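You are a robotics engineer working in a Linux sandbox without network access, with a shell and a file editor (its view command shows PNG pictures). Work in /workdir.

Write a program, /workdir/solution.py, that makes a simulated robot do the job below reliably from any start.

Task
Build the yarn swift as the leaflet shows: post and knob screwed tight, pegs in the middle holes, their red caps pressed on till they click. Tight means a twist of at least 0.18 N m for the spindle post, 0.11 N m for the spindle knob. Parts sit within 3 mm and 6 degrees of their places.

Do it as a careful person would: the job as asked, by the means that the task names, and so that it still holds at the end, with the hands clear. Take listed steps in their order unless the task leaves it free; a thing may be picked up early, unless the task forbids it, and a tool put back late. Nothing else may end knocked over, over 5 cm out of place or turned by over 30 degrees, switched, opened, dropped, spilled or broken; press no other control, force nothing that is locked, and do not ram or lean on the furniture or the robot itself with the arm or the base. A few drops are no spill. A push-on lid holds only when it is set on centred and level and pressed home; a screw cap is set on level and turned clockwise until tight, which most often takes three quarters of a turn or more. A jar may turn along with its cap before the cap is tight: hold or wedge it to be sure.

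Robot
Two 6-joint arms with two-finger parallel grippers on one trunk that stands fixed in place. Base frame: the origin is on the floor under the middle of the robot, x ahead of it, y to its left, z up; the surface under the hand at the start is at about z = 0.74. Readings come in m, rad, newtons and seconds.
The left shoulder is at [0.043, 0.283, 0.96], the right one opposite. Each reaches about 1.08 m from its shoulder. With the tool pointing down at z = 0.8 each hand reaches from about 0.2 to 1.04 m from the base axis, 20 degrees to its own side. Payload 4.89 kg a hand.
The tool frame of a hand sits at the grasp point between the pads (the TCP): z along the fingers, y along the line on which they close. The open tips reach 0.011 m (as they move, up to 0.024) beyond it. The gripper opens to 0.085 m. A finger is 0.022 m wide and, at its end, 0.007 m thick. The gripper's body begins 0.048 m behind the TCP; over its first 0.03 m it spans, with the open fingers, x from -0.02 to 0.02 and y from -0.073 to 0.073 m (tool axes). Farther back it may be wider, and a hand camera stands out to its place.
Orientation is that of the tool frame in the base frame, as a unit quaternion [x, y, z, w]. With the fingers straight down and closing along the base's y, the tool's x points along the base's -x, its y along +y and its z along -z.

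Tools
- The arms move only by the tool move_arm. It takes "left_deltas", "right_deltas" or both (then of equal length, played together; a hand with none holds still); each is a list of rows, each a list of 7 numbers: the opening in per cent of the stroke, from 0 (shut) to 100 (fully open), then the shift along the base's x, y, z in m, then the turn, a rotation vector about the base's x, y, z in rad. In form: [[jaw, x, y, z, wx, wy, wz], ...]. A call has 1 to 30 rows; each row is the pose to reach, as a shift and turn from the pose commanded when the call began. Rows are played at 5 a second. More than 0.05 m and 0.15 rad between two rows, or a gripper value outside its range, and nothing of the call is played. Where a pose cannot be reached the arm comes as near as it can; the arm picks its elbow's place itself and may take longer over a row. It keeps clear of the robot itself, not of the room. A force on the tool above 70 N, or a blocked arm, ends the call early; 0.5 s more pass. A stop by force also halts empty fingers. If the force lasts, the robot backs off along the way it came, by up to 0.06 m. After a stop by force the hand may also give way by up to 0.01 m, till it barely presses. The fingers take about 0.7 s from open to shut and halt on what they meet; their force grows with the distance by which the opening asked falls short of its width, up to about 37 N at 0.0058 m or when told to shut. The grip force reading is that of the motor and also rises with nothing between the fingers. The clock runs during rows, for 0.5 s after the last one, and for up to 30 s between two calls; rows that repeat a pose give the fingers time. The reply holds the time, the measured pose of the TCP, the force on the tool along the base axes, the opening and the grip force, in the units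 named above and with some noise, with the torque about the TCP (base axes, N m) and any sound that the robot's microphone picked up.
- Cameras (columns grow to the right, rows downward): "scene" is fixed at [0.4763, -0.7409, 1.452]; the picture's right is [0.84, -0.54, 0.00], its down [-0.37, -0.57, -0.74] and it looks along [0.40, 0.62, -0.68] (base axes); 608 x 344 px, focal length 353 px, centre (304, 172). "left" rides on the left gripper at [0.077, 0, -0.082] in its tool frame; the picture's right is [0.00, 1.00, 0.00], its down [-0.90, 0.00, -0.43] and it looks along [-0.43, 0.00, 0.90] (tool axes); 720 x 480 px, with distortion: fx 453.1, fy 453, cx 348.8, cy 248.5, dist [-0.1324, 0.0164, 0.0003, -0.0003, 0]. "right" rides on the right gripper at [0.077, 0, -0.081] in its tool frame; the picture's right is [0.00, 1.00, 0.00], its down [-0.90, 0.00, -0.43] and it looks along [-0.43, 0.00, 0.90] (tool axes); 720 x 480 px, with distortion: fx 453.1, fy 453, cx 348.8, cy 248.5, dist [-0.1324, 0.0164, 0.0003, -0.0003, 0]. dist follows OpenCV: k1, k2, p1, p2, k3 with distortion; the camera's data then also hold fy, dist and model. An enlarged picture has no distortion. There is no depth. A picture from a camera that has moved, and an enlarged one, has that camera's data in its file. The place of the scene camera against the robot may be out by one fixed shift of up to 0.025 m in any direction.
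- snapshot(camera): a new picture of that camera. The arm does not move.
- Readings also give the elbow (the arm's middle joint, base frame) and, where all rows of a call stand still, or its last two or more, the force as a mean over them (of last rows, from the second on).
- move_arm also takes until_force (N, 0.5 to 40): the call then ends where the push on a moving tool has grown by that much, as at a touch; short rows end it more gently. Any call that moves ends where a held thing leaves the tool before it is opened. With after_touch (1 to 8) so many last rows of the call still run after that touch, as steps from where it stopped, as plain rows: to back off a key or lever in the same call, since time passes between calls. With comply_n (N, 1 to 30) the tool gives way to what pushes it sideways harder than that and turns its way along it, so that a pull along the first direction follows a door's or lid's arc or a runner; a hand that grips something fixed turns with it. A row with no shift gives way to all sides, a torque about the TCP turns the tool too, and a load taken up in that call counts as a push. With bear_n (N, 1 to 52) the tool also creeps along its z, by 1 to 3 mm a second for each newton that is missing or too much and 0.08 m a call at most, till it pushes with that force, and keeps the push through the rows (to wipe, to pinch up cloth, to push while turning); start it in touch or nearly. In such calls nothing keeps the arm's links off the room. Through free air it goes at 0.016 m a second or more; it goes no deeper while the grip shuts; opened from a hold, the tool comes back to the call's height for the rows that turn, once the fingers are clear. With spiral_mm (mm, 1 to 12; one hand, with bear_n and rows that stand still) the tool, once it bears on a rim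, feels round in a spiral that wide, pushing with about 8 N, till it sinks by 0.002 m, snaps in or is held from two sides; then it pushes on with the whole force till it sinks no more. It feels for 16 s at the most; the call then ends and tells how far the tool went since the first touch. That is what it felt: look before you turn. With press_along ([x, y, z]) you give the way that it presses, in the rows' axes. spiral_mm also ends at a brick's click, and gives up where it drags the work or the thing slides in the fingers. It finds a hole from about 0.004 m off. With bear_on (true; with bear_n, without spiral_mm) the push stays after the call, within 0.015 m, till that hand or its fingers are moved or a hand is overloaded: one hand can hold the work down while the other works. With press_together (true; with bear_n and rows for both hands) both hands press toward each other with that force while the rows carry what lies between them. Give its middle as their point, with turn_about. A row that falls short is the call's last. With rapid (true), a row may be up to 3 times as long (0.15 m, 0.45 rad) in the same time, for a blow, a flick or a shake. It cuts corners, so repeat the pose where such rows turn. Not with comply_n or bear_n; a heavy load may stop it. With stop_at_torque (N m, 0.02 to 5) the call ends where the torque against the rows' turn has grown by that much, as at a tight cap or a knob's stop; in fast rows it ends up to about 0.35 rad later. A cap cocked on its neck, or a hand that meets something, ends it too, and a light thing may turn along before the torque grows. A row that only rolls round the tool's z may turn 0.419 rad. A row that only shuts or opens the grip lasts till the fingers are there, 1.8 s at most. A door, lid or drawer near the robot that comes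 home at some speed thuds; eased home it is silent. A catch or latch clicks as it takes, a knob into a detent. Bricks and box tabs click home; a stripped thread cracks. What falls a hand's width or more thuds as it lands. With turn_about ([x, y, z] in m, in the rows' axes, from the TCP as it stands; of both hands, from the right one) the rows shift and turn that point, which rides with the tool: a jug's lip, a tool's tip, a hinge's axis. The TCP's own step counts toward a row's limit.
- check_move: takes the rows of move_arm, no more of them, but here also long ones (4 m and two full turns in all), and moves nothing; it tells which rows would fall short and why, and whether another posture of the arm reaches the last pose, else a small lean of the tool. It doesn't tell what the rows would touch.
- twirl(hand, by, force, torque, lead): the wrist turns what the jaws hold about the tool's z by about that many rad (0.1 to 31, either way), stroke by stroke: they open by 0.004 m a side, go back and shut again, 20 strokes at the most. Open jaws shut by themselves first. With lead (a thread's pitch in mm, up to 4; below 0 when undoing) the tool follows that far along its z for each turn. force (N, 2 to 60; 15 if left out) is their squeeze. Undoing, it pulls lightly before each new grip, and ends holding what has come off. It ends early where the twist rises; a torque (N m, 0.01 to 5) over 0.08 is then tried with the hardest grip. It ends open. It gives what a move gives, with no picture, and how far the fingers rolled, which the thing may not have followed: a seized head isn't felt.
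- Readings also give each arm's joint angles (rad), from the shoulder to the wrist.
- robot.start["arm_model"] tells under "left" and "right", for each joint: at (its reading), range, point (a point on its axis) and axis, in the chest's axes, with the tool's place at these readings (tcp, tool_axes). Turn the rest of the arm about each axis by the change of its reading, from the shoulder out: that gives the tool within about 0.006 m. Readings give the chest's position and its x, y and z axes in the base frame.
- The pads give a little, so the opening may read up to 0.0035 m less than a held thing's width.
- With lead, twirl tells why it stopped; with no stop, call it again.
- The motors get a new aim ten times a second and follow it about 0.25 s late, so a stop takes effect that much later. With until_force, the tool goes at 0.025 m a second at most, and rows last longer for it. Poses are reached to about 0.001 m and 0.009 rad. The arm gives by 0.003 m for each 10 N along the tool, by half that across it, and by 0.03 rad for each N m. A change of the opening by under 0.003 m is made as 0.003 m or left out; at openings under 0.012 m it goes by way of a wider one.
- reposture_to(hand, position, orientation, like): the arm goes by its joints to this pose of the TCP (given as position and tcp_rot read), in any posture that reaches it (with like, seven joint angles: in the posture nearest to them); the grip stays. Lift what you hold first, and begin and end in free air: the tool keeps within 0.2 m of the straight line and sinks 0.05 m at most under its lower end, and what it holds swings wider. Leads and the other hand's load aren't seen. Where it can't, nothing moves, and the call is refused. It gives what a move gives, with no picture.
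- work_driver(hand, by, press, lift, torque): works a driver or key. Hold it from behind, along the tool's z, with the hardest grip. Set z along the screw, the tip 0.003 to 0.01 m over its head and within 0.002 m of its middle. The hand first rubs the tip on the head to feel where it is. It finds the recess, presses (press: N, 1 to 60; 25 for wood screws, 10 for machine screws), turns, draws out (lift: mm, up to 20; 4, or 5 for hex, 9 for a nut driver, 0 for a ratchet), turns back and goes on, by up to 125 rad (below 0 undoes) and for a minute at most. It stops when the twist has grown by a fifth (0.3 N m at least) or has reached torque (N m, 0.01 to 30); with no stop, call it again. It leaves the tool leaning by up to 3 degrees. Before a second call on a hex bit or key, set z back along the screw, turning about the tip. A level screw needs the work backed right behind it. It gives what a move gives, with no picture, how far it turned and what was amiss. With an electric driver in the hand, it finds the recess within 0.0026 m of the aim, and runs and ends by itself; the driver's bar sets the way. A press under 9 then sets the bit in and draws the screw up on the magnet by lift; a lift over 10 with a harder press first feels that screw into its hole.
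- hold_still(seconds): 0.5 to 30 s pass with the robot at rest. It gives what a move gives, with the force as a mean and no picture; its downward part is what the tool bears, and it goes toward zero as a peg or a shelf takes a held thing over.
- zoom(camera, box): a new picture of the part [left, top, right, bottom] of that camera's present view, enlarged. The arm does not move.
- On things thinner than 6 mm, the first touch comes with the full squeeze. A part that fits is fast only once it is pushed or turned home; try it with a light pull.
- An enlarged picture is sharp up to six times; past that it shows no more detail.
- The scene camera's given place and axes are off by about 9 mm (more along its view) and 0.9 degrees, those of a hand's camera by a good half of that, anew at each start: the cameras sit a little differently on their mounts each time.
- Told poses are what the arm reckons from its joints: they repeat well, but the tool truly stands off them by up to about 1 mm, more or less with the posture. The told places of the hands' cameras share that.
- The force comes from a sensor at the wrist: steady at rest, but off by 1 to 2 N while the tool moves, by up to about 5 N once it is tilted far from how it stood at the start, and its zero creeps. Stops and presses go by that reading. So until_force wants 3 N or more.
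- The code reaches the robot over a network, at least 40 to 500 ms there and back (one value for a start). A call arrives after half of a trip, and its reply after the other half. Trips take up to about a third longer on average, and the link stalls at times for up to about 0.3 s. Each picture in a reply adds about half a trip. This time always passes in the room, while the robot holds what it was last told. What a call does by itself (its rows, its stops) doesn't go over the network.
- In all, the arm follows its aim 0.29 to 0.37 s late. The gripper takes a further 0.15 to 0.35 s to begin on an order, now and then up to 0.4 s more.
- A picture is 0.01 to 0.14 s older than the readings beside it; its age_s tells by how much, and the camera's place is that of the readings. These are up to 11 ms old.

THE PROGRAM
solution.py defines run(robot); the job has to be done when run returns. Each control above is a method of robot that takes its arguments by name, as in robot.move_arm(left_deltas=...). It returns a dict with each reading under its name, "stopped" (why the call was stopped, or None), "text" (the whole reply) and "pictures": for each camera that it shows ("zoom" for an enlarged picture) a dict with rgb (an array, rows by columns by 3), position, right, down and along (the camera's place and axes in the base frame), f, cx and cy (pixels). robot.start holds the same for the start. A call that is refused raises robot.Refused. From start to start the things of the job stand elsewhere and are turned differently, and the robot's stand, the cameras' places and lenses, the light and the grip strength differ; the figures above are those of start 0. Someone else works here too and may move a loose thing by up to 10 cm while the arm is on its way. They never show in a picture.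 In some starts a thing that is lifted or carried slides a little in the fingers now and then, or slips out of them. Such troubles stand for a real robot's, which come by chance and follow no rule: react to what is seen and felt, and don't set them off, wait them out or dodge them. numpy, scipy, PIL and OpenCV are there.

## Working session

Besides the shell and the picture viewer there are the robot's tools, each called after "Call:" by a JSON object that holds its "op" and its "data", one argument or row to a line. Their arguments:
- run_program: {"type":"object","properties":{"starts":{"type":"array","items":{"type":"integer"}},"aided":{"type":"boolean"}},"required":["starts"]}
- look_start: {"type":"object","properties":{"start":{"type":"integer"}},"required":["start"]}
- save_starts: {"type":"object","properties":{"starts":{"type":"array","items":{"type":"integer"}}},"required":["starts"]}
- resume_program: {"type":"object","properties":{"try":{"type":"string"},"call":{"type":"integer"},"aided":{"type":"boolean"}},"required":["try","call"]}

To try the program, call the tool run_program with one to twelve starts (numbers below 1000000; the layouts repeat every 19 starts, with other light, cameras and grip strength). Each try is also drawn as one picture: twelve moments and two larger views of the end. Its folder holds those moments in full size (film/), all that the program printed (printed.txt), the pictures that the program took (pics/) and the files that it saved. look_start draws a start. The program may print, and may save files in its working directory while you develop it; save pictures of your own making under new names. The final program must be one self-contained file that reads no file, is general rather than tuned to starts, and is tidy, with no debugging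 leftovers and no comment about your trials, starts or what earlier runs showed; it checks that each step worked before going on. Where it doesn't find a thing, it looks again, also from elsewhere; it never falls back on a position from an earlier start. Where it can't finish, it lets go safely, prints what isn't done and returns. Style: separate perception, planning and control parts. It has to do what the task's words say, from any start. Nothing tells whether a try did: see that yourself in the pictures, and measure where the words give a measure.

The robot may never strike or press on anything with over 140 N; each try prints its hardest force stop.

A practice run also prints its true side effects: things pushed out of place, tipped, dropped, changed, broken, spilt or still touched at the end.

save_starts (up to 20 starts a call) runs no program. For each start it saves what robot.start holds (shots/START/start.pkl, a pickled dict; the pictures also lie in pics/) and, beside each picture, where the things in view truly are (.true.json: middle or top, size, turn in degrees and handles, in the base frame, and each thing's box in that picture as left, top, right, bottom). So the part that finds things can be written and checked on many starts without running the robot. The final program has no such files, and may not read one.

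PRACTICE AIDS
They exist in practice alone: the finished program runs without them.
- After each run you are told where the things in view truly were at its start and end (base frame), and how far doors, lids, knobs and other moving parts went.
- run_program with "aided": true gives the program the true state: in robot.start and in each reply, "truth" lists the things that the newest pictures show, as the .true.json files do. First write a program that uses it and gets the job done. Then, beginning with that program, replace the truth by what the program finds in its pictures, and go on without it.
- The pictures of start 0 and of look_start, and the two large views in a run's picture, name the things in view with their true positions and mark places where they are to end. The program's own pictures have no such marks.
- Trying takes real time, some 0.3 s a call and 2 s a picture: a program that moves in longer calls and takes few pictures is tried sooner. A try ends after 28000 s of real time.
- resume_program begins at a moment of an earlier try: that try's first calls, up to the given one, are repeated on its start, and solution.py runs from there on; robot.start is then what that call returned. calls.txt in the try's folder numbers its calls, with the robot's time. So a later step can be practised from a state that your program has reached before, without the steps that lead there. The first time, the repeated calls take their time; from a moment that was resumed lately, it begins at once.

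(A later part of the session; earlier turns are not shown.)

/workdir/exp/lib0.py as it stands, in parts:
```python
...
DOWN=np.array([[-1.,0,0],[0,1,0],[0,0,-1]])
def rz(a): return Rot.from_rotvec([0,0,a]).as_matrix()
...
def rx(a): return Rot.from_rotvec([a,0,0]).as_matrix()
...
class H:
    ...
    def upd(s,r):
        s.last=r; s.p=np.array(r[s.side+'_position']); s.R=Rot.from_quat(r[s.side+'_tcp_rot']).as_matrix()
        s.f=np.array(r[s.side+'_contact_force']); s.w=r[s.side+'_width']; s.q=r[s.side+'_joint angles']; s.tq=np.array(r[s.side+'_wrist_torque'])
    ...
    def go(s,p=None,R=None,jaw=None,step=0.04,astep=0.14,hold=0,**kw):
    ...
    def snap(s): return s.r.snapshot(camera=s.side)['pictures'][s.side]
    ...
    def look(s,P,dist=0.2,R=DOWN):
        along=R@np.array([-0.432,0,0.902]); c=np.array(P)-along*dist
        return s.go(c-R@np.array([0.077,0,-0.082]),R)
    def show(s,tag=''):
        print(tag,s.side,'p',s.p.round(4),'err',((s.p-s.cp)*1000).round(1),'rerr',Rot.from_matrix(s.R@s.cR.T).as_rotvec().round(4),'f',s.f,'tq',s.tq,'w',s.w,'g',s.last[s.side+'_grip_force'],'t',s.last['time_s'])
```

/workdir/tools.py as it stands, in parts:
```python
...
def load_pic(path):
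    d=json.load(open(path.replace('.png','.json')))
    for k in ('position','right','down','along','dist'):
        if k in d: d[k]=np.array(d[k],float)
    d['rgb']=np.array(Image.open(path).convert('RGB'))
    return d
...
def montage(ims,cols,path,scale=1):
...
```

Call:
{"op": "run_program", "data": {
  "starts": [0,1,4,10],
  "aided": true
}}

```text
start 0: the program ran to its end; ended at 109 s after 86 calls; force stops 0; side effects: none; picture: runs/006_start0/film.png
truly, at the start (base frame, m): 
truly, at the end (base frame, m): 
0.0 t 41.2
 left p [0.8012 0.2628 0.8775] err [-0.4  0.1 -0.1] rerr [ 0.0013 -0.0018  0.    ] f [-0.4 -0.6 -0.2] tq [ 0.08 -0.07  0.01] w 0.0853 g 0.1 t 45.2
 left p [0.7891 0.2102 0.8865] err [0.  0.5 0.1] rerr [ 0.004  -0.0004  0.0017] f [-1.5  0.7 -0.2] tq [-0.11 -0.2  -0.1 ] w 0.0853 g 0.0 t 49.4
 left p [0.8102 0.3168 0.8869] err [-0.5  0.3  0.5] rerr [ 0.0007 -0.0036 -0.0031] f [ 2.  -1.5  0.6] tq [ 0.22  0.27 -0.12] w 0.0853 g 0.1 t 52.4
 left p [0.7916 0.2646 0.8996] err [-0.2 -0.1  0.5] rerr [0.0025 0.0017 0.0012] f [ 0.4 -1.2  0.8] tq [0.15 0.13 0.04] w 0.0853 g 0.0 t 55.0
 left p [0.8541 0.2527 0.9598] err [-0.3  0.7 -0.2] rerr [0.0022 0.0018 0.0017] f [-0.6 -0.3  0.3] tq [ 0.03 -0.08  0.  ] w 0.0853 g 0.0 t 57.5
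 left p [0.8193 0.1368 1.0188] err [-0.4  0.2 -0.1] rerr [-0.0003 -0.0013  0.0007] f [ 0.1 -0.6  0.2] tq [0.08 0.02 0.01] w 0.0853 g 0.0 t 60.1
 left p [0.8673 0.372  1.019 ] err [-0.1  0.2  0.1] rerr [-0.0003 -0.0013  0.0007] f [ 0.1 -1.3  0.4] tq [0.16 0.03 0.02] w 0.0853 g 0.0 t 63.1
 right p [0.7489 0.172  0.947 ] err [-0.2  0.4 -0.6] rerr [-0.0003 -0.0019  0.0043] f [-1.4  0.8  1.3] tq [-0.17 -0.11 -0.12] w 0.0853 g 0.0 t 72.1
 right p [0.7837 0.2111 0.8617] err [ 0.1  0.2 -0.6] rerr [-0.002  -0.0007  0.0027] f [-2.1  1.2  1.6] tq [-0.23 -0.16 -0.16] w 0.0853 g 0.2 t 76.0
 right p [0.7837 0.2109 0.8619] err [ 0.1  0.  -0.4] rerr [ 0.0024 -0.0007  0.0013] f [-1.5  0.3  1.6] tq [-0.11 -0.1  -0.1 ] w 0.0853 g 0.0 t 80.0
 right p [0.7837 0.2112 0.862 ] err [ 0.1  0.3 -0.3] rerr [ 0.0001 -0.0019  0.0043] f [-1.6  1.   1.7] tq [-0.23 -0.11 -0.13] w 0.0853 g 0.1 t 84.0
 right p [0.822  0.1711 0.8704] err [ 0.5 -0.3  0.5] rerr [0.0021 0.0045 0.0016] f [-2.3  1.5  2.2] tq [-0.39 -0.21 -0.21] w 0.0853 g 0.0 t 88.2
 right p [0.7399 0.2431 0.8701] err [ 0.3 -0.2  0.2] rerr [ 0.0011 -0.0013  0.0012] f [-0.9 -0.2  1.3] tq [ 0.03 -0.04  0.  ] w 0.0853 g 0.1 t 91.2
 right p [0.7726 0.1984 0.879 ] err [ 0.1  0.1 -0.1] rerr [-0.0015 -0.0004 -0.0048] f [-2.5  1.2  2.2] tq [-0.27 -0.08 -0.26] w 0.0853 g 0.1 t 93.8
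 right p [0.7972 0.2273 0.9578] err [-1.1 -0.3 -0.4] rerr [ 0.003  -0.0017  0.002 ] f [-1.5  0.9  0.5] tq [-0.13 -0.19 -0.07] w 0.0853 g 0.1 t 96.6
 right p [0.8686 0.1256 1.0097] err [ 0.3  0.1 -0. ] rerr [-0.0003 -0.0019  0.0043] f [-2.   0.2  1.3] tq [-0.1  -0.17 -0.12] w 0.0853 g 0.1 t 99.2
 right p [0.6885 0.2838 1.0099] err [ 0.5 -0.1  0.2] rerr [-0.0003 -0.0019  0.0043] f [-1.6  0.4  1.4] tq [-0.13 -0.13 -0.11] w 0.0853 g 0.1 t 102.2

start 1: the program ran to its end; ended at 107 s after 86 calls; force stops 0; side effects: none; picture: runs/006_start1/film.png
truly, at the start (base frame, m): 
truly, at the end (base frame, m): 
0.0 t 40.6
 left p [0.8016 0.2631 0.8771] err [-0.   0.4 -0.5] rerr [-0.0008  0.0043  0.0013] f [-0.6 -0.1 -0.6] tq [ 0.02 -0.13  0.  ] w 0.0851 g 0.1 t 44.5
 left p [0.7886 0.2098 0.887 ] err [-0.5  0.1  0.6] rerr [-0.     -0.0021  0.0008] f [-0.6 -0.9 -0.4] tq [ 0.13 -0.11 -0.02] w 0.0851 g 0.1 t 48.6
 left p [0.8108 0.3171 0.8866] err [0.1 0.6 0.2] rerr [ 0.0036  0.0025 -0.002 ] f [-1.8  1.1 -0.1] tq [-0.14 -0.21  0.1 ] w 0.0851 g 0.1 t 51.6
 left p [0.792  0.2651 0.8985] err [ 0.2  0.4 -0.6] rerr [-0.0052  0.0025 -0.0006] f [-2.6  1.4 -0.7] tq [-0.19 -0.38 -0.07] w 0.0851 g 0.0 t 54.1
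 left p [0.8547 0.2519 0.9596] err [ 0.3 -0.1 -0.4] rerr [-0.0002 -0.002  -0.0003] f [-0.3 -0.5  0.5] tq [ 0.06 -0.03 -0.01] w 0.0851 g 0.0 t 56.7
 left p [0.8194 0.1368 1.0189] err [-0.3  0.2 -0. ] rerr [0.0023 0.0044 0.0008] f [-1.1  0.5 -0.8] tq [-0.06 -0.19 -0.02] w 0.0851 g 0.0 t 59.2
 left p [0.8674 0.3722 1.0184] err [-0.   0.4 -0.5] rerr [-0.0003 -0.0013  0.0007] f [-1.4  0.3 -0.7] tq [-0.05 -0.23 -0.02] w 0.0851 g 0.0 t 62.3
 right p [0.7485 0.1727 0.9481] err [-0.6  1.1  0.5] rerr [ 0.0009 -0.0008 -0.0017] f [ 0.4 -1.8 -2.3] tq [ 0.3  -0.07  0.11] w 0.0851 g 0.0 t 71.1
 right p [0.784  0.2114 0.8624] err [0.4 0.5 0.1] rerr [-0.0012 -0.0004  0.0003] f [-0.2 -2.1 -2.3] tq [ 0.35 -0.14  0.09] w 0.0851 g 0.0 t 75.0
 right p [0.7843 0.211  0.8623] err [ 0.7  0.1 -0. ] rerr [ 0.0043 -0.0035 -0.0017] f [ 0.8 -2.2 -2.3] tq [ 0.35 -0.03  0.14] w 0.0851 g 0.0 t 79.0
 right p [0.7833 0.2118 0.8624] err [-0.3  0.9  0.1] rerr [-0.0057 -0.0019 -0.0033] f [ 0.1 -2.1 -2.4] tq [ 0.34 -0.12  0.1 ] w 0.0851 g 0.1 t 82.9
 right p [0.822  0.1718 0.8704] err [0.5 0.4 0.5] rerr [-0.0015  0.0037 -0.0016] f [-0.1 -3.  -3.5] tq [ 0.59 -0.02  0.  ] w 0.0851 g 0.0 t 87.0
 right p [0.7398 0.2442 0.8705] err [0.2 0.9 0.6] rerr [0.004  0.0025 0.0017] f [ 1.3 -1.2 -1.3] tq [ 0.11 -0.01  0.11] w 0.0851 g 0.1 t 90.0
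 right p [0.7725 0.199  0.8792] err [-0.   0.7  0.1] rerr [-0.0002 -0.0006 -0.0017] f [ 1.1 -2.2 -3.1] tq [ 0.39 -0.12  0.21] w 0.0851 g 0.0 t 92.5
 right p [0.7973 0.2269 0.9579] err [-1.  -0.7 -0.3] rerr [ 0.0015 -0.0023 -0.0001] f [ 0.3 -1.6 -1.6] tq [ 0.24 -0.02  0.05] w 0.0851 g 0.1 t 95.3
 right p [0.8692 0.1255 1.0098] err [0.9 0.  0.1] rerr [-0.0012  0.0025  0.0005] f [ 0.3 -2.  -2.8] tq [ 0.34 -0.11  0.1 ] w 0.0851 g 0.0 t 97.8
 right p [0.6882 0.2844 1.0096] err [ 0.2  0.5 -0.1] rerr [-0.0004  0.0008  0.0003] f [-0.1 -1.8 -2.4] tq [ 0.31 -0.14  0.08] w 0.0851 g 0.0 t 100.7

start 4: the program ran to its end; ended at 97 s after 86 calls; force stops 0; side effects: none; picture: runs/006_start4/film.png
truly, at the start (base frame, m): 
truly, at the end (base frame, m): 
 -0.01 -0.01] w 0.0853 g 0.0 t 36.5
 left p [0.8015 0.2628 0.8774] err [-0.1  0.1 -0.2] rerr [0.0016 0.0011 0.0016] f [-0.4  0.1 -0.1] tq [ 0.   -0.06  0.01] w 0.0853 g 0.1 t 40.0
 left p [0.7884 0.2097 0.8868] err [-0.7  0.   0.4] rerr [ 0.0036 -0.0028  0.0033] f [1.  1.4 1. ] tq [-0.19  0.19  0.01] w 0.0853 g 0.1 t 43.6
 left p [0.8112 0.3165 0.887 ] err [ 0.5 -0.   0.6] rerr [ 0.0021 -0.005   0.0013] f [-0.9 -0.7 -0.4] tq [ 0.05 -0.14  0.07] w 0.0853 g 0.0 t 46.1
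 left p [0.792  0.2652 0.899 ] err [ 0.2  0.5 -0.1] rerr [ 0.0002 -0.002   0.0008] f [0.6 1.  0.7] tq [-0.1   0.12 -0.04] w 0.0853 g 0.1 t 48.1
 left p [0.8546 0.252  0.9599] err [ 0.2 -0.  -0.1] rerr [-0.0002 -0.002   0.0017] f [-0.4  0.3  0. ] tq [-0.05 -0.05 -0.01] w 0.0853 g 0.1 t 50.2
 left p [0.8201 0.137  1.0193] err [0.4 0.4 0.4] rerr [-0.0024 -0.0011  0.0024] f [-0.3  1.  -0.1] tq [-0.13 -0.05 -0.02] w 0.0853 g 0.1 t 52.2
 left p [0.8678 0.3725 1.0191] err [0.4 0.7 0.2] rerr [-0.0024 -0.0011  0.0024] f [-0.3  0.   0.3] tq [ 0.   -0.05  0.01] w 0.0853 g 0.1 t 54.6
 right p [0.7499 0.1711 0.9486] err [ 0.8 -0.5  1. ] rerr [ 0.0004 -0.001   0.    ] f [ 0.3 -0.7 -0.5] tq [ 0.15 -0.01  0.07] w 0.0853 g 0.1 t 63.3
 right p [0.7842 0.2111 0.8625] err [0.6 0.2 0.2] rerr [0.001  0.0003 0.0028] f [ 0.2 -0.6 -0.8] tq [ 0.15 -0.04  0.08] w 0.0853 g 0.1 t 66.7
 right p [0.7839 0.2113 0.8621] err [ 0.3  0.4 -0.2] rerr [-0.0012  0.0025  0.0005] f [ 0.9 -0.5 -1.1] tq [0.18 0.03 0.11] w 0.0853 g 0.1 t 71.1
 right p [0.7839 0.2113 0.8623] err [ 0.3  0.4 -0. ] rerr [ 0.0018 -0.0041  0.0015] f [ 0.4 -0.4 -1.6] tq [ 0.19 -0.04  0.08] w 0.0853 g 0.1 t 74.5
 right p [0.8222 0.1719 0.8701] err [0.7 0.5 0.2] rerr [-0.0006  0.002  -0.0022] f [ 0.8  0.2 -1.3] tq [0.13 0.08 0.06] w 0.0853 g 0.1 t 78.2
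 right p [0.7398 0.2438 0.8698] err [ 0.2  0.5 -0.1] rerr [-0.0026  0.0024  0.0014] f [ 0.5 -0.2 -1.8] tq [ 0.08 -0.12  0.09] w 0.0853 g 0.1 t 80.6
 right p [0.7724 0.1989 0.8794] err [-0.1  0.6  0.3] rerr [-0.0003 -0.0016  0.0048] f [ 1.3  0.2 -1. ] tq [0.09 0.05 0.13] w 0.0853 g 0.0 t 82.7
 right p [0.798  0.2268 0.9577] err [-0.3 -0.8 -0.5] rerr [ 0.0004 -0.0054  0.0021] f [ 0.8 -0.6 -1.8] tq [0.18 0.04 0.07] w 0.0853 g 0.0 t 85.1
 right p [0.869  0.1261 1.0098] err [0.7 0.6 0.1] rerr [-0.0006  0.0001  0.0028] f [ 0.7 -0.2 -0.4] tq [0.09 0.04 0.07] w 0.0853 g 0.0 t 88.1
 right p [0.689  0.2842 1.0097] err [ 1.   0.3 -0. ] rerr [-0.0006  0.0001  0.0028] f [ 0.9  0.2 -1.2] tq [0.08 0.03 0.07] w 0.0853 g 0.1 t 91.5

start 10: the program ran to its end; ended at 92 s after 86 calls; force stops 0; side effects: none; picture: runs/006_start10/film.png
truly, at the start (base frame, m): 
truly, at the end (base frame, m): 
.06  0.26 -0.06] w 0.0853 g 0.0 t 36.2
 left p [0.8013 0.2635 0.8777] err [-0.3  0.8  0.1] rerr [-0.0026  0.0002 -0.0004] f [1.2 0.3 0. ] tq [-0.05  0.17 -0.08] w 0.0853 g 0.1 t 39.6
 left p [0.7885 0.2099 0.8863] err [-0.6  0.2 -0.1] rerr [-0.     -0.0021  0.0008] f [-2.6 -0.4 -0.7] tq [ 0.12 -0.37 -0.18] w 0.0853 g 0.0 t 43.2
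 left p [0.8106 0.317  0.8867] err [-0.1  0.5  0.3] rerr [ 0.0035  0.0029 -0.0001] f [ 5.4 -0.2 -0.3] tq [-0.02  0.68 -0.36] w 0.0853 g 0.1 t 45.6
 left p [0.7915 0.2652 0.8994] err [-0.3  0.5  0.3] rerr [ 0.0008 -0.0001 -0.0012] f [ 2.8  1.2 -0.2] tq [-0.16  0.31 -0.2 ] w 0.0853 g 0.0 t 47.6
 left p [0.8545 0.252  0.9603] err [ 0.1 -0.   0.3] rerr [ 0.002  -0.0002 -0.0023] f [1.  0.1 0.2] tq [-0.02  0.13 -0.01] w 0.0853 g 0.0 t 49.6
 left p [0.8191 0.1368 1.019 ] err [-0.6  0.2  0.1] rerr [ 0.0041  0.0003 -0.0009] f [1.1 0.  1. ] tq [ 0.01  0.17 -0.08] w 0.0853 g 0.0 t 51.6
 left p [0.8675 0.3726 1.0193] err [0.1 0.8 0.4] rerr [ 0.0001  0.0006 -0.0013] f [ 1.5 -0.3  0.4] tq [ 0.04  0.21 -0.05] w 0.0853 g 0.1 t 54.0
 right p [0.7489 0.1719 0.9481] err [-0.2  0.3  0.5] rerr [-0.0022  0.0021  0.004 ] f [ 1.7 -0.1  0.8] tq [-0.02  0.21  0.09] w 0.0853 g 0.1 t 61.8
 right p [0.7834 0.2113 0.8624] err [-0.2  0.4  0.1] rerr [0.001  0.0003 0.0028] f [ 1.9 -0.6  0.6] tq [0.06 0.21 0.11] w 0.0853 g 0.0 t 65.2
 right p [0.7838 0.2111 0.8624] err [0.2 0.2 0.1] rerr [-0.0023 -0.0043 -0.0012] f [ 1.8 -0.1  0.7] tq [-0.01  0.22  0.09] w 0.0853 g 0.1 t 68.6
 right p [0.7837 0.2111 0.8624] err [0.1 0.2 0.1] rerr [-0.001  -0.0008  0.0017] f [ 2.  -0.1  0.1] tq [0.03 0.2  0.09] w 0.0853 g 0.0 t 72.0
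 right p [0.8216 0.1712 0.8702] err [ 0.1 -0.2  0.3] rerr [-0.0025 -0.0037 -0.0023] f [1.4 0.5 1. ] tq [-0.16  0.12  0.13] w 0.0853 g 0.0 t 75.6
 right p [0.7396 0.2435 0.8705] err [0.  0.2 0.6] rerr [ 0.0025 -0.0009 -0.003 ] f [ 2.2 -0.2 -0.8] tq [0.09 0.14 0.03] w 0.0853 g 0.0 t 78.0
 right p [0.7725 0.1984 0.879 ] err [-0.   0.1 -0.1] rerr [-0.004  -0.0004  0.0013] f [ 2.5 -0.2 -0.2] tq [0.07 0.17 0.16] w 0.0853 g 0.2 t 80.0
 right p [0.7976 0.2274 0.9574] err [-0.7 -0.2 -0.8] rerr [ 0.002  -0.0003  0.0048] f [1.  0.  0.7] tq [-0.04  0.14  0.03] w 0.0853 g 0.0 t 82.1
 right p [0.8686 0.1253 1.0098] err [ 0.3 -0.2  0.1] rerr [-0.0006  0.0001  0.0028] f [2.  0.4 0. ] tq [-0.03  0.19  0.08] w 0.0853 g 0.1 t 84.1
 right p [0.6876 0.2846 1.0102] err [-0.4  0.7  0.5] rerr [-0.0013 -0.0018 -0.0005] f [ 1.6 -0.6  0.6] tq [0.05 0.18 0.09] w 0.0853 g 0.1 t 86.5
```

```bash
cd /workdir; ls runs
```

```text
001_start0
003_start0
004_start0
005_start0
006_start0
006_start1
006_start10
006_start4
```

```bash
cd /workdir; python3 -c "
from tools import *
import glob
f=sorted(glob.glob('runs/006_start4/pics/*.png'))[3:]
montage(f[:8],4,'/tmp/a.png',0.6)
z=sorted(glob.glob('runs/006_start4/pics/*zoom.png'))
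montage(z,6,'/tmp/b.png',0.4)"
```

```text
(no output)
```

View /tmp/a.png

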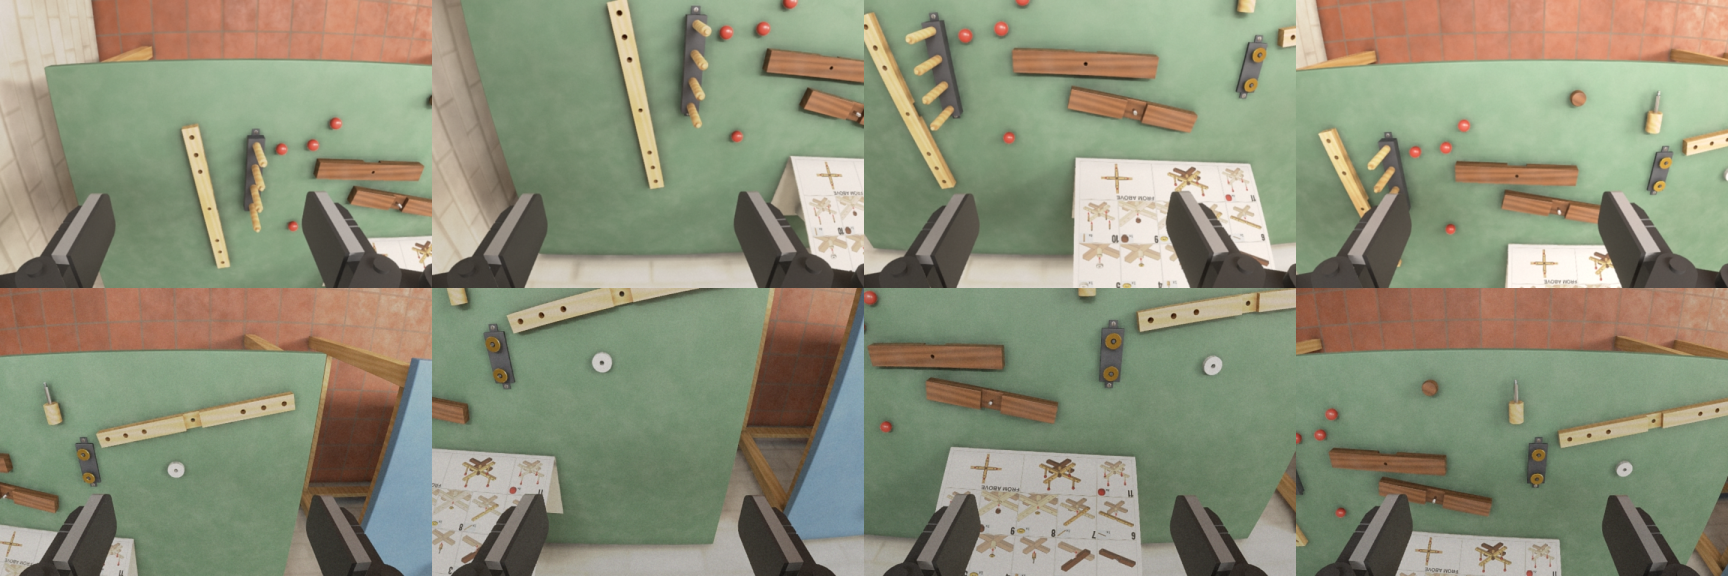

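View /tmp/b.png

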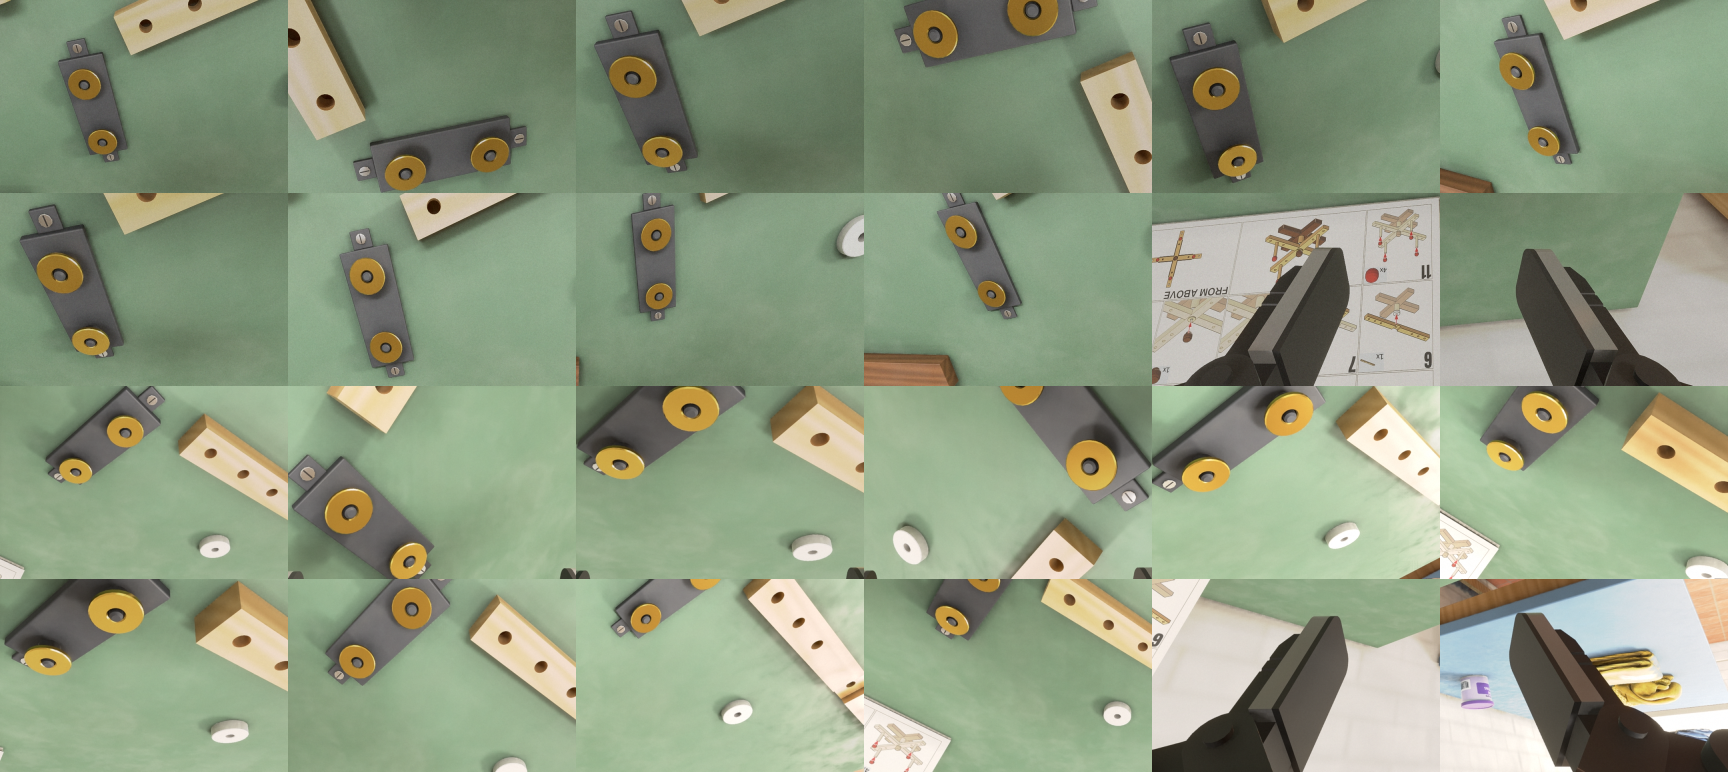

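```bash
cd /workdir; mkdir -p dev; cat > dev/core0.py <<'EOF'
import numpy as np, cv2
from scipy.optimize import least_squares
from scipy.spatial.transform import Rotation
class View:
    def __init__(s,pic,corr=np.zeros(6)):
        s.pic=pic; s.rgb=pic['rgb']
        A=np.column_stack([pic['right'],pic['down'],pic['along']]); u,_,vt=np.linalg.svd(A); s.A0=u@vt; s.p0=np.array(pic['position'],float)
        s.K=np.array([pic['f'],pic.get('fy',pic['f'])]); s.c=np.array([pic['cx'],pic['cy']]); s.dist=pic.get('dist'); s.correct(corr)
    def correct(s,c):
        s.A=s.A0@Rotation.from_rotvec(c[3:6]).as_matrix(); s.p=s.p0+s.A0@c[:3]; return s
    def project(s,P):
        d=(np.asarray(P,float)-s.p)@s.A; xy=d[...,:2]/d[...,2:]
        if s.dist is not None:
            k1,k2,p1,p2,k3=s.dist; x,y=xy[...,0],xy[...,1]; r2=x*x+y*y; g=1+k1*r2+k2*r2*r2+k3*r2**3
            xy=np.stack([x*g+2*p1*x*y+p2*(r2+2*x*x), y*g+p1*(r2+2*y*y)+2*p2*x*y],-1)
        return xy*s.K+s.c
    def ray(s,uv):
        xy=(np.asarray(uv,float)-s.c)/s.K
        if s.dist is not None:
            x0=xy
            for _ in range(10):
                r2=(xy**2).sum(-1,keepdims=True); xy=x0/(1+s.dist[0]*r2+s.dist[1]*r2*r2)
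        return np.concatenate([xy,np.ones_like(xy[...,:1])],-1)@s.A.T
    def on_plane(s,uv,z):
        r=s.ray(uv); return s.p+r*((z-s.p[2])/r[...,2])[...,None]
ANG=np.linspace(0,2*np.pi,48,endpoint=False)
def lathe(profile):
    return np.concatenate([np.column_stack([r*np.cos(ANG),r*np.sin(ANG),np.full(len(ANG),z)]) for r,z in profile])
def hull_samples(uv,n=80):
    h=cv2.convexHull(uv.astype(np.float32))[:,0].astype(float)
    e=np.roll(h,-1,0)-h; L=np.linalg.norm(e,axis=1); c=np.r_[0,np.cumsum(L)]
    t=(np.arange(n)+.5)/n*c[-1]; i=np.searchsorted(c,t)-1
    pts=h[i]+e[i]*((t-c[i])/L[i])[:,None]; nr=np.column_stack([e[i,1],-e[i,0]])/L[i,None]
    if ((pts-h.mean(0))*nr).sum()<0: nr=-nr
    return pts,nr
def edges(F,pts,nr,reach):
    t=np.arange(-reach-3,reach+3.01,0.5); g=(pts[:,None]+nr[:,None]*t[None,:,None]).astype(np.float32)
    pr=cv2.remap(F,g[...,0],g[...,1],cv2.INTER_LINEAR,borderMode=cv2.BORDER_REPLICATE)
    d=(pr[:,:-4]-pr[:,4:]); tt=t[2:-2]
    k=np.argmax((d*np.exp(-.5*(tt/reach)**2))[:,1:-1],1)+1; i=np.arange(len(k))
    a,b,c=d[i,k-1],d[i,k],d[i,k+1]; off=np.clip(.5*(a-c)/np.minimum(a-2*b+c,-1e-9),-1,1)
    e=pts+nr*(tt[k]+.5*off)[:,None]
    ok=(e>3).all(1)&(e[:,0]<F.shape[1]-4)&(e[:,1]<F.shape[0]-4)
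    return e,np.where(ok,b,0)
EOF
cat > dev/cal0.py <<'EOF'
import sys,glob; sys.path[:0]=['.','dev']
from tools import load_pic,montage
from core0 import *
np.set_printoptions(suppress=True,precision=2,linewidth=200)
def brass(rgb):
    f=rgb.astype(np.float32); return cv2.GaussianBlur(f[...,0]-f[...,2],(0,0),1.0)
def blobs(v):
    f=cv2.GaussianBlur(v.rgb.astype(np.float32),(0,0),1.5)
    m=((f[...,0]-f[...,2])/(f[...,0]+f[...,2]+10)>0.38)&(f[...,0]>f[...,1])
    cs,_=cv2.findContours(m.astype(np.uint8),cv2.RETR_EXTERNAL,cv2.CHAIN_APPROX_NONE); out=[]
    for c in cs:
        if len(c)<40: continue
        P=v.on_plane(c[:,0],0.758); ce=(P.max(0)+P.min(0))/2; r=np.linalg.norm(P-ce,axis=1)
        if abs(r.mean()-0.0145)<0.002 and r.std()<0.0015 and f[int(v.project(ce)[1]),int(v.project(ce)[0])]@[1,0,-1]<40: out.append(ce)
    return sorted(out,key=lambda p:p[0])
def washer(R,h=0.003): return lathe([(R-.0005,0),(R,-.0005),(R,-h+.0005),(R-.0005,-h)])
def calib(files,use=None,verbose=True):
    V=[View(load_pic(f)) for f in files]
    W=blobs(V[0]); assert len(W)==2
    if use is not None: V=[V[i] for i in use]
    F=[brass(v.rgb) for v in V]
    x=np.r_[np.zeros(6),W[0][:2],W[1][:2],0.758,0.0145,0,0]
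    for it,reach in enumerate((0.009,0.004,0.001,0.0005)):
        obs=[]
        for v,f in zip(V,F):
            v.correct(x[:6])
            for k in range(2):
                c=np.r_[x[6+2*k:8+2*k],x[10]]; sc=v.K[0]/np.linalg.norm(c-v.p)
                p,n=hull_samples(v.project(c+washer(x[11])),40); e,s=edges(f,p,n,reach*sc); ok=s>12
                obs.append((v,k,e[ok],n[ok],sc))
        def res(x,split=False):
            out=[]; m=washer(x[11])
            for v in V: v.correct(x[:6])
            for v,k,e,n,sc in obs:
                q=v.project(np.r_[x[6+2*k:8+2*k],x[10]]+m)
                out.append(((e*n).sum(1)-(n@q.T).max(1))/sc*1000)
            if split: return out
            return np.concatenate(out+[x[:3]/0.005*.3,x[3:6]/0.01*.3,x[12:]])
        r=least_squares(res,x,loss='cauchy',f_scale=reach*250,x_scale=0.001,diff_step=None); x=r.x
    rs=res(x,True); sh=[]
    for (v,k,e,n,sc),q in zip(obs,rs):
        if len(q)>20: sh.append(np.linalg.norm(np.linalg.lstsq(n,np.clip(q,-.5,.5),rcond=None)[0]))
    if verbose: print('t',x[:3]*1000,'r(mrad)',x[3:6]*1000,'W',x[6:11]*1000,'R',(x[11]*1000).round(2),'shift',np.mean(sh).round(2),np.max(sh).round(2))
    return x
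if __name__=='__main__':
  for s in (0,1,4,10):
    z=sorted(glob.glob(f'runs/006_start{s}/pics/*zoom.png'))
    calib(z[:10]); calib(z[:10],[0,1,3,4,5,8]); calib(z[12:22]) if s!=4 else None
EOF
python3 dev/cal0.py
```

```text
t [ 3.48  3.31 -2.35] r(mrad) [-2.6   3.91  0.17] W [800.31 258.47 860.54 258.39 758.47] R 13.75 shift 0.16 0.4
t [ 3.61  2.98 -2.95] r(mrad) [-4.17  3.49 -0.75] W [800.24 258.46 860.66 258.42 758.38] R 13.78 shift 0.19 0.37
t [ 3.65  0.66 -7.53] r(mrad) [ 5.09 -0.41  5.75] W [800.43 259.34 860.4  259.31 758.19] R 13.74 shift 0.11 0.25
t [-0.38  3.11  8.43] r(mrad) [ 7.09 -3.93  2.51] W [798.92 258.22 858.88 258.22 758.  ] R 13.74 shift 0.09 0.17
t [-0.13  3.18  8.75] r(mrad) [ 7.86 -4.83  2.65] W [798.97 258.2  858.91 258.14 757.76] R 13.72 shift 0.07 0.13Traceback (most recent call last):
  File "/workdir/dev/cal0.py", line 48, in <module>
    calib(z[:10]); calib(z[:10],[0,1,3,4,5,8]); calib(z[12:22]) if s!=4 else None
                                                ~~~~~^^^^^^^^^^
  File "/workdir/dev/cal0.py", line 19, in calib
    W=blobs(V[0]); assert len(W)==2
                          ^^^^^^^^^
AssertionError
```

```bash
cd /workdir; python3 - <<'EOF'
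import re
s=open('dev/cal0.py').read()
s=s.replace("def calib(files,use=None,verbose=True):","def calib(files,use=None,verbose=True,W=None):").replace("    W=blobs(V[0]); assert len(W)==2\n","    if W is None: W=blobs(V[0]); assert len(W)==2\n")
s=s[:s.index("if __name__")]+'''
if __name__=='__main__':
  import pickle; out={}
  for s in (0,1,4,10):
    z=sorted(glob.glob(f'runs/006_start{s}/pics/*zoom.png'))
    x=calib(z[:10]); W=[x[6:8],x[8:10]]; calib(z[:10],[0,1,3,4,5,8]); y=calib(z[12:22],W=W); calib(z[12:22],[0,1,3,4,5,8],W=W); out[s]=(x,y); print()
  pickle.dump(out,open('dev/cal.pkl','wb'))
'''
open('dev/cal0.py','w').write(s)
EOF
time python3 dev/cal0.py
```

```text
t [ 3.48  3.31 -2.35] r(mrad) [-2.6   3.91  0.17] W [800.31 258.47 860.54 258.39 758.47] R 13.75 shift 0.16 0.4
t [ 3.61  2.98 -2.95] r(mrad) [-4.17  3.49 -0.75] W [800.24 258.46 860.66 258.42 758.38] R 13.78 shift 0.19 0.37
t [ 3.65  0.68 -7.54] r(mrad) [ 5.16 -0.4   5.75] W [800.41 259.33 860.39 259.31 758.21] R 13.74 shift 0.12 0.27
t [ 3.53  0.18 -7.82] r(mrad) [2.93 0.45 4.13] W [800.39 259.28 860.5  259.37 758.24] R 13.71 shift 0.11 0.24

t [-0.38  3.11  8.43] r(mrad) [ 7.09 -3.93  2.51] W [798.92 258.22 858.88 258.22 758.  ] R 13.74 shift 0.09 0.17
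t [-0.13  3.18  8.75] r(mrad) [ 7.86 -4.83  2.65] W [798.97 258.2  858.91 258.14 757.76] R 13.72 shift 0.07 0.13
t [-2.36  7.59 -8.47] r(mrad) [-10.57   0.8    6.2 ] W [800.19 259.56 860.08 259.5  757.59] R 13.64 shift 0.12 0.33
t [-2.29  7.72 -8.8 ] r(mrad) [-10.79   0.81   5.86] W [800.06 259.37 859.96 259.33 757.96] R 13.63 shift 0.09 0.19

t [-1.4  -2.68  0.82] r(mrad) [-1.27  1.26 -5.52] W [799.56 208.93 859.7  208.73 758.1 ] R 13.79 shift 0.12 0.24
t [-1.66 -3.23  0.67] r(mrad) [-3.52  2.38 -6.62] W [799.62 208.82 859.85 208.7  758.1 ] R 13.78 shift 0.11 0.2
t [ 0.71  3.5  -1.44] r(mrad) [ 0.55 -1.33 12.4 ] W [800.45 210.18 860.57 210.18 758.41] R 13.79 shift 0.17 0.33
t [ 0.31  3.46 -0.5 ] r(mrad) [ 1.76  0.33 13.48] W [800.66 210.59 860.59 210.58 758.01] R 13.65 shift 0.14 0.29

t [ -2.77   3.01 -10.15] r(mrad) [-4.34 -0.84 -4.79] W [799.16 260.27 859.29 260.24 758.56] R 13.78 shift 0.11 0.22
t [ -2.7    2.69 -10.34] r(mrad) [-5.5  -1.02 -5.27] W [799.16 260.23 859.39 260.23 758.47] R 13.78 shift 0.08 0.2
t [-1.37  7.89 -6.63] r(mrad) [-1.08 -4.23  1.25] W [799.66 259.43 859.54 259.26 757.53] R 13.74 shift 0.15 0.25
t [-1.16  7.49 -7.35] r(mrad) [-3.05 -5.05  0.54] W [799.59 259.43 859.7  259.34 757.49] R 13.76 shift 0.14 0.2

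real	0m7.005s
user	0m9.654s
sys	0m0.167s
```

```bash
cd /workdir; cat > dev/meas.py <<'EOF'
import sys,glob,pickle; sys.path[:0]=['.','dev']
from tools import load_pic,montage
from core0 import *
np.set_printoptions(suppress=True,precision=2,linewidth=200)
cal=pickle.load(open('dev/cal.pkl','rb'))[0]
z=sorted(glob.glob('runs/005_start0/pics/*zoom.png'))
V=[View(load_pic(f),cal[0 if i<8 else 1][:6]) for i,f in enumerate(z)]
print([v.rgb.shape[:2] for v in V])
def P(i,u,v,z): return V[i].on_plane([u,v],z)*1000
def D(i,a,b,z): return np.linalg.norm(P(i,*a,z)-P(i,*b,z)).round(2)
def height(i,base,zb,top):
    b=V[i].on_plane(base,zb); zs=np.arange(0.7,0.95,0.0001); q=V[i].project(np.column_stack([np.full(len(zs),b[0]),np.full(len(zs),b[1]),zs]))
    k=np.argmin(np.linalg.norm(q-top,axis=1)); return round((zs[k]-0.74)*1000,1), np.linalg.norm(q[k]-top).round(1)
print('post dia',D(0,(357,165),(395,304),.756),D(0,(558,110),(598,245),.756),'len',D(0,(357,165),(563,112),.756),D(0,(395,304),(597,250),.756))
print('spindle d',D(0,(190,262),(200,303),.756),'thread d',D(0,(165,274),(173,304),.756), 'total',D(0,(376,234),(146,293),.756),'smooth',D(0,(376,234),(194,282),.756))
print('washer',D(3,(915-720,738-482),(1254-720,738-482),.758),'hole',D(3,(1022-720,740-482),(1145-720,740-482),.758),'pin',D(3,(1041-720,740-482),(1126-720,740-482),.758),'plate',D(3,(852-720,740-482),(1314-720,740-482),.746))
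print('spacer d',D(4,(207,1243-964),(527,1243-964),.75),'hole',D(4,(328,1245-964),(406,1245-964),.75),'h',height(4,(368,1092-964),.74,(367,1163-964)))
print('base h',height(2,(85,728-482),.74,(77,828-482)),height(2,(239,795-482),.74,(238,889-482)),'w',D(2,(85,728-482),(239,795-482),.74))
print('notch',D(5,(904-720,1129-964),(1236-720,1111-964),.77),'w',D(5,(1236-720,1111-964),(1249-720,1264-964),.77),'notch floor',height(5,(1236-720,1111-964),.77,(1230-720,1037-964)))
print('stud top',height(5,(1084-720,1131-964),.755,(1084-720,1271-964)),'thread start',height(5,(1084-720,1131-964),.755,(1084-720,1204-964)),'d',D(5,(1061-720,1220-964),(1106-720,1220-964),.772))
print('knob d',D(6,(230,280),(470,280),.76),'top d',D(6,(245,313),(456,313),.765),'neck',D(6,(279,152),(420,152),.742), P(6,350,152,.74))
for h in (.760,.762,.764,.766): print(h,P(6,350,313,h))
print('arm notch',D(7,(1064-720,168),(1287-720,236),.76),'w',D(7,(1287-720,236),(1158-720,337),.76),'floor',height(7,(1287-720,236),.76,(1284-720,176)),'bottom',height(7,(1287-720,236),.76,(1282-720,120)),'hole',D(7,(1080-720,199),(1147-720,199),.75))
print('ub notch',D(8,(250,518-482),(553,563-482),.74),height(8,(250,518-482),.74,(250,589-482)),height(8,(250,518-482),.74,(250,658-482)),'hole',D(8,(339,754-482),(393,754-482),.77))
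print('cap d',D(9,(999-720,700-482),(1208-720,700-482),.75))
print('peg d',D(10,(394,1018-964),(452,1018-964),.76),'rack h',height(10,(508,1011-964),.76,(506,965-964)),'sh',height(10,(423,1014-964),.76,(430,1268-964)),'top',height(10,(423,1014-964),.76,(431,1299-964)),'ten',D(10,(415,1290-964),(446,1290-964),.85),'d',D(10,(398,1268-964),(462,1268-964),.845))
print('peg hole',D(11,(1020-720,1200-964),(1091-720,1200-964),.76))
a=View(load_pic('runs/004_start0/pics/007_right.png'),cal[1][:6])
print('base len',np.linalg.norm(a.on_plane([263,731-480],.77)-a.on_plane([605,696-480],.77)))
a=View(load_pic('runs/004_start0/pics/002_left.png'),cal[0][:6])
c=a.on_plane([503,269],.75)
print([np.linalg.norm((a.on_plane(u,.76)-c)[:2]).round(4) for u in ([502,72],[504,123],[505,171],[500,44])])
EOF
python3 dev/meas.py
```

```text
[(482, 720), (482, 720), (482, 720), (482, 720), (482, 720), (482, 720), (482, 720), (482, 720), (482, 720), (482, 720), (482, 720), (482, 720)]
post dia 27.24 26.58 len 40.0 39.51
spindle d 7.99 thread d 5.88 total 44.89 smooth 35.57
washer 27.72 hole 10.06 pin 6.95 plate 39.86
spacer d 36.2 hole 8.83 h (np.float64(9.1), np.float64(1.3))
base h (np.float64(21.4), np.float64(0.1)) (np.float64(21.1), np.float64(1.9)) w 39.49
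notch 39.42 w 37.83 notch floor (np.float64(19.5), np.float64(2.8))
stud top (np.float64(35.9), np.float64(0.5)) thread start (np.float64(26.1), np.float64(0.3)) d 5.65
knob d 29.87 top d 26.03 neck 17.97 [989.88  29.67 740.  ]
0.76 [996.49  29.65 760.  ]
0.762 [992.8   29.65 762.  ]
0.764 [989.12  29.66 764.  ]
0.766 [985.44  29.67 766.  ]
arm notch 32.87 w 31.8 floor (np.float64(11.0), np.float64(0.6)) bottom (np.float64(2.4), np.float64(1.8)) hole 8.88
ub notch 41.46 (np.float64(11.1), np.float64(1.9)) (np.float64(21.4), np.float64(3.7)) hole 6.84
cap d 23.69
peg d 15.13 rack h (np.float64(4.6), np.float64(1.3)) sh (np.float64(94.4), np.float64(1.0)) top (np.float64(102.4), np.float64(0.9)) ten 6.61 d 13.75
peg hole 10.14
base len 0.24859487368826674
[np.float64(0.1797), np.float64(0.1398), np.float64(0.0996), np.float64(0.2007)]
```

```bash
cd /workdir
cat > exp/e4.py <<'EOF'
def run(robot):
    L=H(robot,'left'); R=H(robot,'right')
    R.go([0.7,-0.15,1.0])
    Rm=rx(-(np.pi/2-0.447))@rz(-np.pi/2)@DOWN
    L.go([0.65,0.3,1.05]); L.look([0.7,-0.15,1.1],0.42,Rm); L.show()
    L.snap()
    for j in (100,55,20):
        R.go(R=rz(np.pi/2)@DOWN,jaw=j,hold=5); R.show(); L.snap()
    L.go([0.6,0.4,1.1],DOWN)
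    R.go([0.66,-0.08,0.80],DOWN)
    for j in (100,55,35,18,0):
        R.go([0.64,-0.1,0.785],jaw=j,hold=5)
        r=R.go([0.64,-0.1,0.74],until_force=4,step=0.005); R.show(str(j))
    print(r['text'])
    R.go([0.64,-0.1,0.85],jaw=40)
    for k in range(3):
        r=robot.hold_still(seconds=0.5); R.upd(r); R.show('still')
    for d in ([.0003,0,0],[.0003,0,0],[.0003,0,0],[-.0003,0,0],[-.0003,0,0],[0,.0003,0],[0,.0003,0],[0,-.0003,0],[0,0,0],[0,0,0]):
        R.go(R.cp+d); print(d,R.p,((R.p-R.cp)*1000).round(1),R.last['right_tcp_rot'])
EOF
cat exp/lib0.py exp/e4.py > solution.py
```

```text
(no output)
```

Call:
{"op": "run_program", "data": {
  "starts": [0],
  "aided": true
}}

```text
start 0: the program ran to its end; ended at 62 s after 36 calls; force stops 0; side effects: none; picture: runs/007_start0/film.png
truly, at the start (base frame, m): 
truly, at the end (base frame, m): 
 7 (right hand): the force on the tool changed by as much as was asked; the commanded pose now lies on the row's line, as far along as the tool got
0 right p [ 0.6399 -0.0999  0.7642] err [0. 0. 0.] rerr [0. 0. 0.] f [-1.9  0.   1.8] tq [ 0.04 -0.21  0.01] w 0.0 g 26.8 t 46.4
time_s: 46.4
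left_position: [0.5993, 0.4005, 1.1004]
left_tcp_rot: [0.0, 1.0, -0.002, 0.001]
left_contact_force: [-0.4, 0.2, 0.1]
left_wrist_torque: [-0.05, -0.08, -0.01]
left_width: 0.0853
left_grip_force: 0.0
left_joint angles: [-0.216, 0.077, 0.0, 1.6, 1.679, 1.567, -0.216]
left_elbow: [0.0929, 0.42, 1.384]
right_position: [0.6399, -0.0999, 0.7642]
right_tcp_rot: [0.001, 1.0, 0.001, -0.001]
right_contact_force: [-1.9, 0.0, 1.8]
right_wrist_torque: [0.04, -0.21, 0.01]
right_width: 0.0
right_grip_force: 26.8
right_joint angles: [0.3, 0.7, 0.0, 1.665, 2.363, 1.569, 0.3]
right_elbow: [0.3189, -0.3333, 1.285]
right joints allow a turn about the tool's z of: [2.618, -3.316]
chest position: [0.0, 0.0, 0.9598]
chest axes: [[1.0, 0.0, 0.0], [0.0, 1.0, 0.0], [0.0, 0.0, 1.0]]
stopped in row 7 (right hand): the force on the tool changed by as much as was asked; the commanded pose now lies on the row's line, as far along as the tool got
still right p [ 0.6398 -0.1001  0.8496] err [-0.2 -0.1 -0.4] rerr [-0.    -0.002 -0.   ] f [-0.4  0.2  0. ] tq [-0.02 -0.05 -0.02] w 0.0338 g 0.0 t 49.1
still right p [ 0.6399 -0.1001  0.8496] err [-0.1 -0.1 -0.4] rerr [-0.    -0.002 -0.   ] f [-0.5  0.2 -0.1] tq [-0.04 -0.07 -0.02] w 0.0338 g 0.1 t 50.4
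still right p [ 0.6398 -0.1001  0.8496] err [-0.2 -0.1 -0.4] rerr [-0.    -0.002 -0.   ] f [-0.3  0.1  0. ] tq [-0.02 -0.05 -0.02] w 0.0338 g 0.0 t 51.6
[0.0003, 0, 0] [ 0.6399 -0.1001  0.8496] [-0.4 -0.1 -0.4] [0.001, 1.0, 0.001, 0.0]
[0.0003, 0, 0] [ 0.6399 -0.1001  0.8496] [-0.7 -0.1 -0.4] [0.001, 1.0, 0.001, 0.0]
[0.0003, 0, 0] [ 0.6398 -0.1001  0.8496] [-1.1 -0.1 -0.4] [0.001, 1.0, 0.001, 0.0]
[-0.0003, 0, 0] [ 0.6398 -0.1001  0.8496] [-0.8 -0.1 -0.4] [0.001, 1.0, 0.001, 0.0]
[-0.0003, 0, 0] [ 0.6399 -0.1001  0.8496] [-0.4 -0.1 -0.4] [0.001, 1.0, 0.001, 0.0]
[0, 0.0003, 0] [ 0.6399 -0.1001  0.8496] [-0.4 -0.4 -0.4] [0.001, 1.0, 0.001, 0.0]
[0, 0.0003, 0] [ 0.6403 -0.0994  0.8498] [ 0.   0.  -0.2] [0.001, 1.0, 0.001, 0.0]
[0, -0.0003, 0] [ 0.6403 -0.0994  0.8497] [ 0.   0.3 -0.3] [0.001, 1.0, 0.001, 0.0]
[0, 0, 0] [ 0.6403 -0.0994  0.8497] [ 0.   0.3 -0.3] [0.001, 1.0, 0.001, 0.0]
[0, 0, 0] [ 0.6403 -0.0994  0.8497] [ 0.   0.3 -0.3] [0.001, 1.0, 0.001, 0.0]
```

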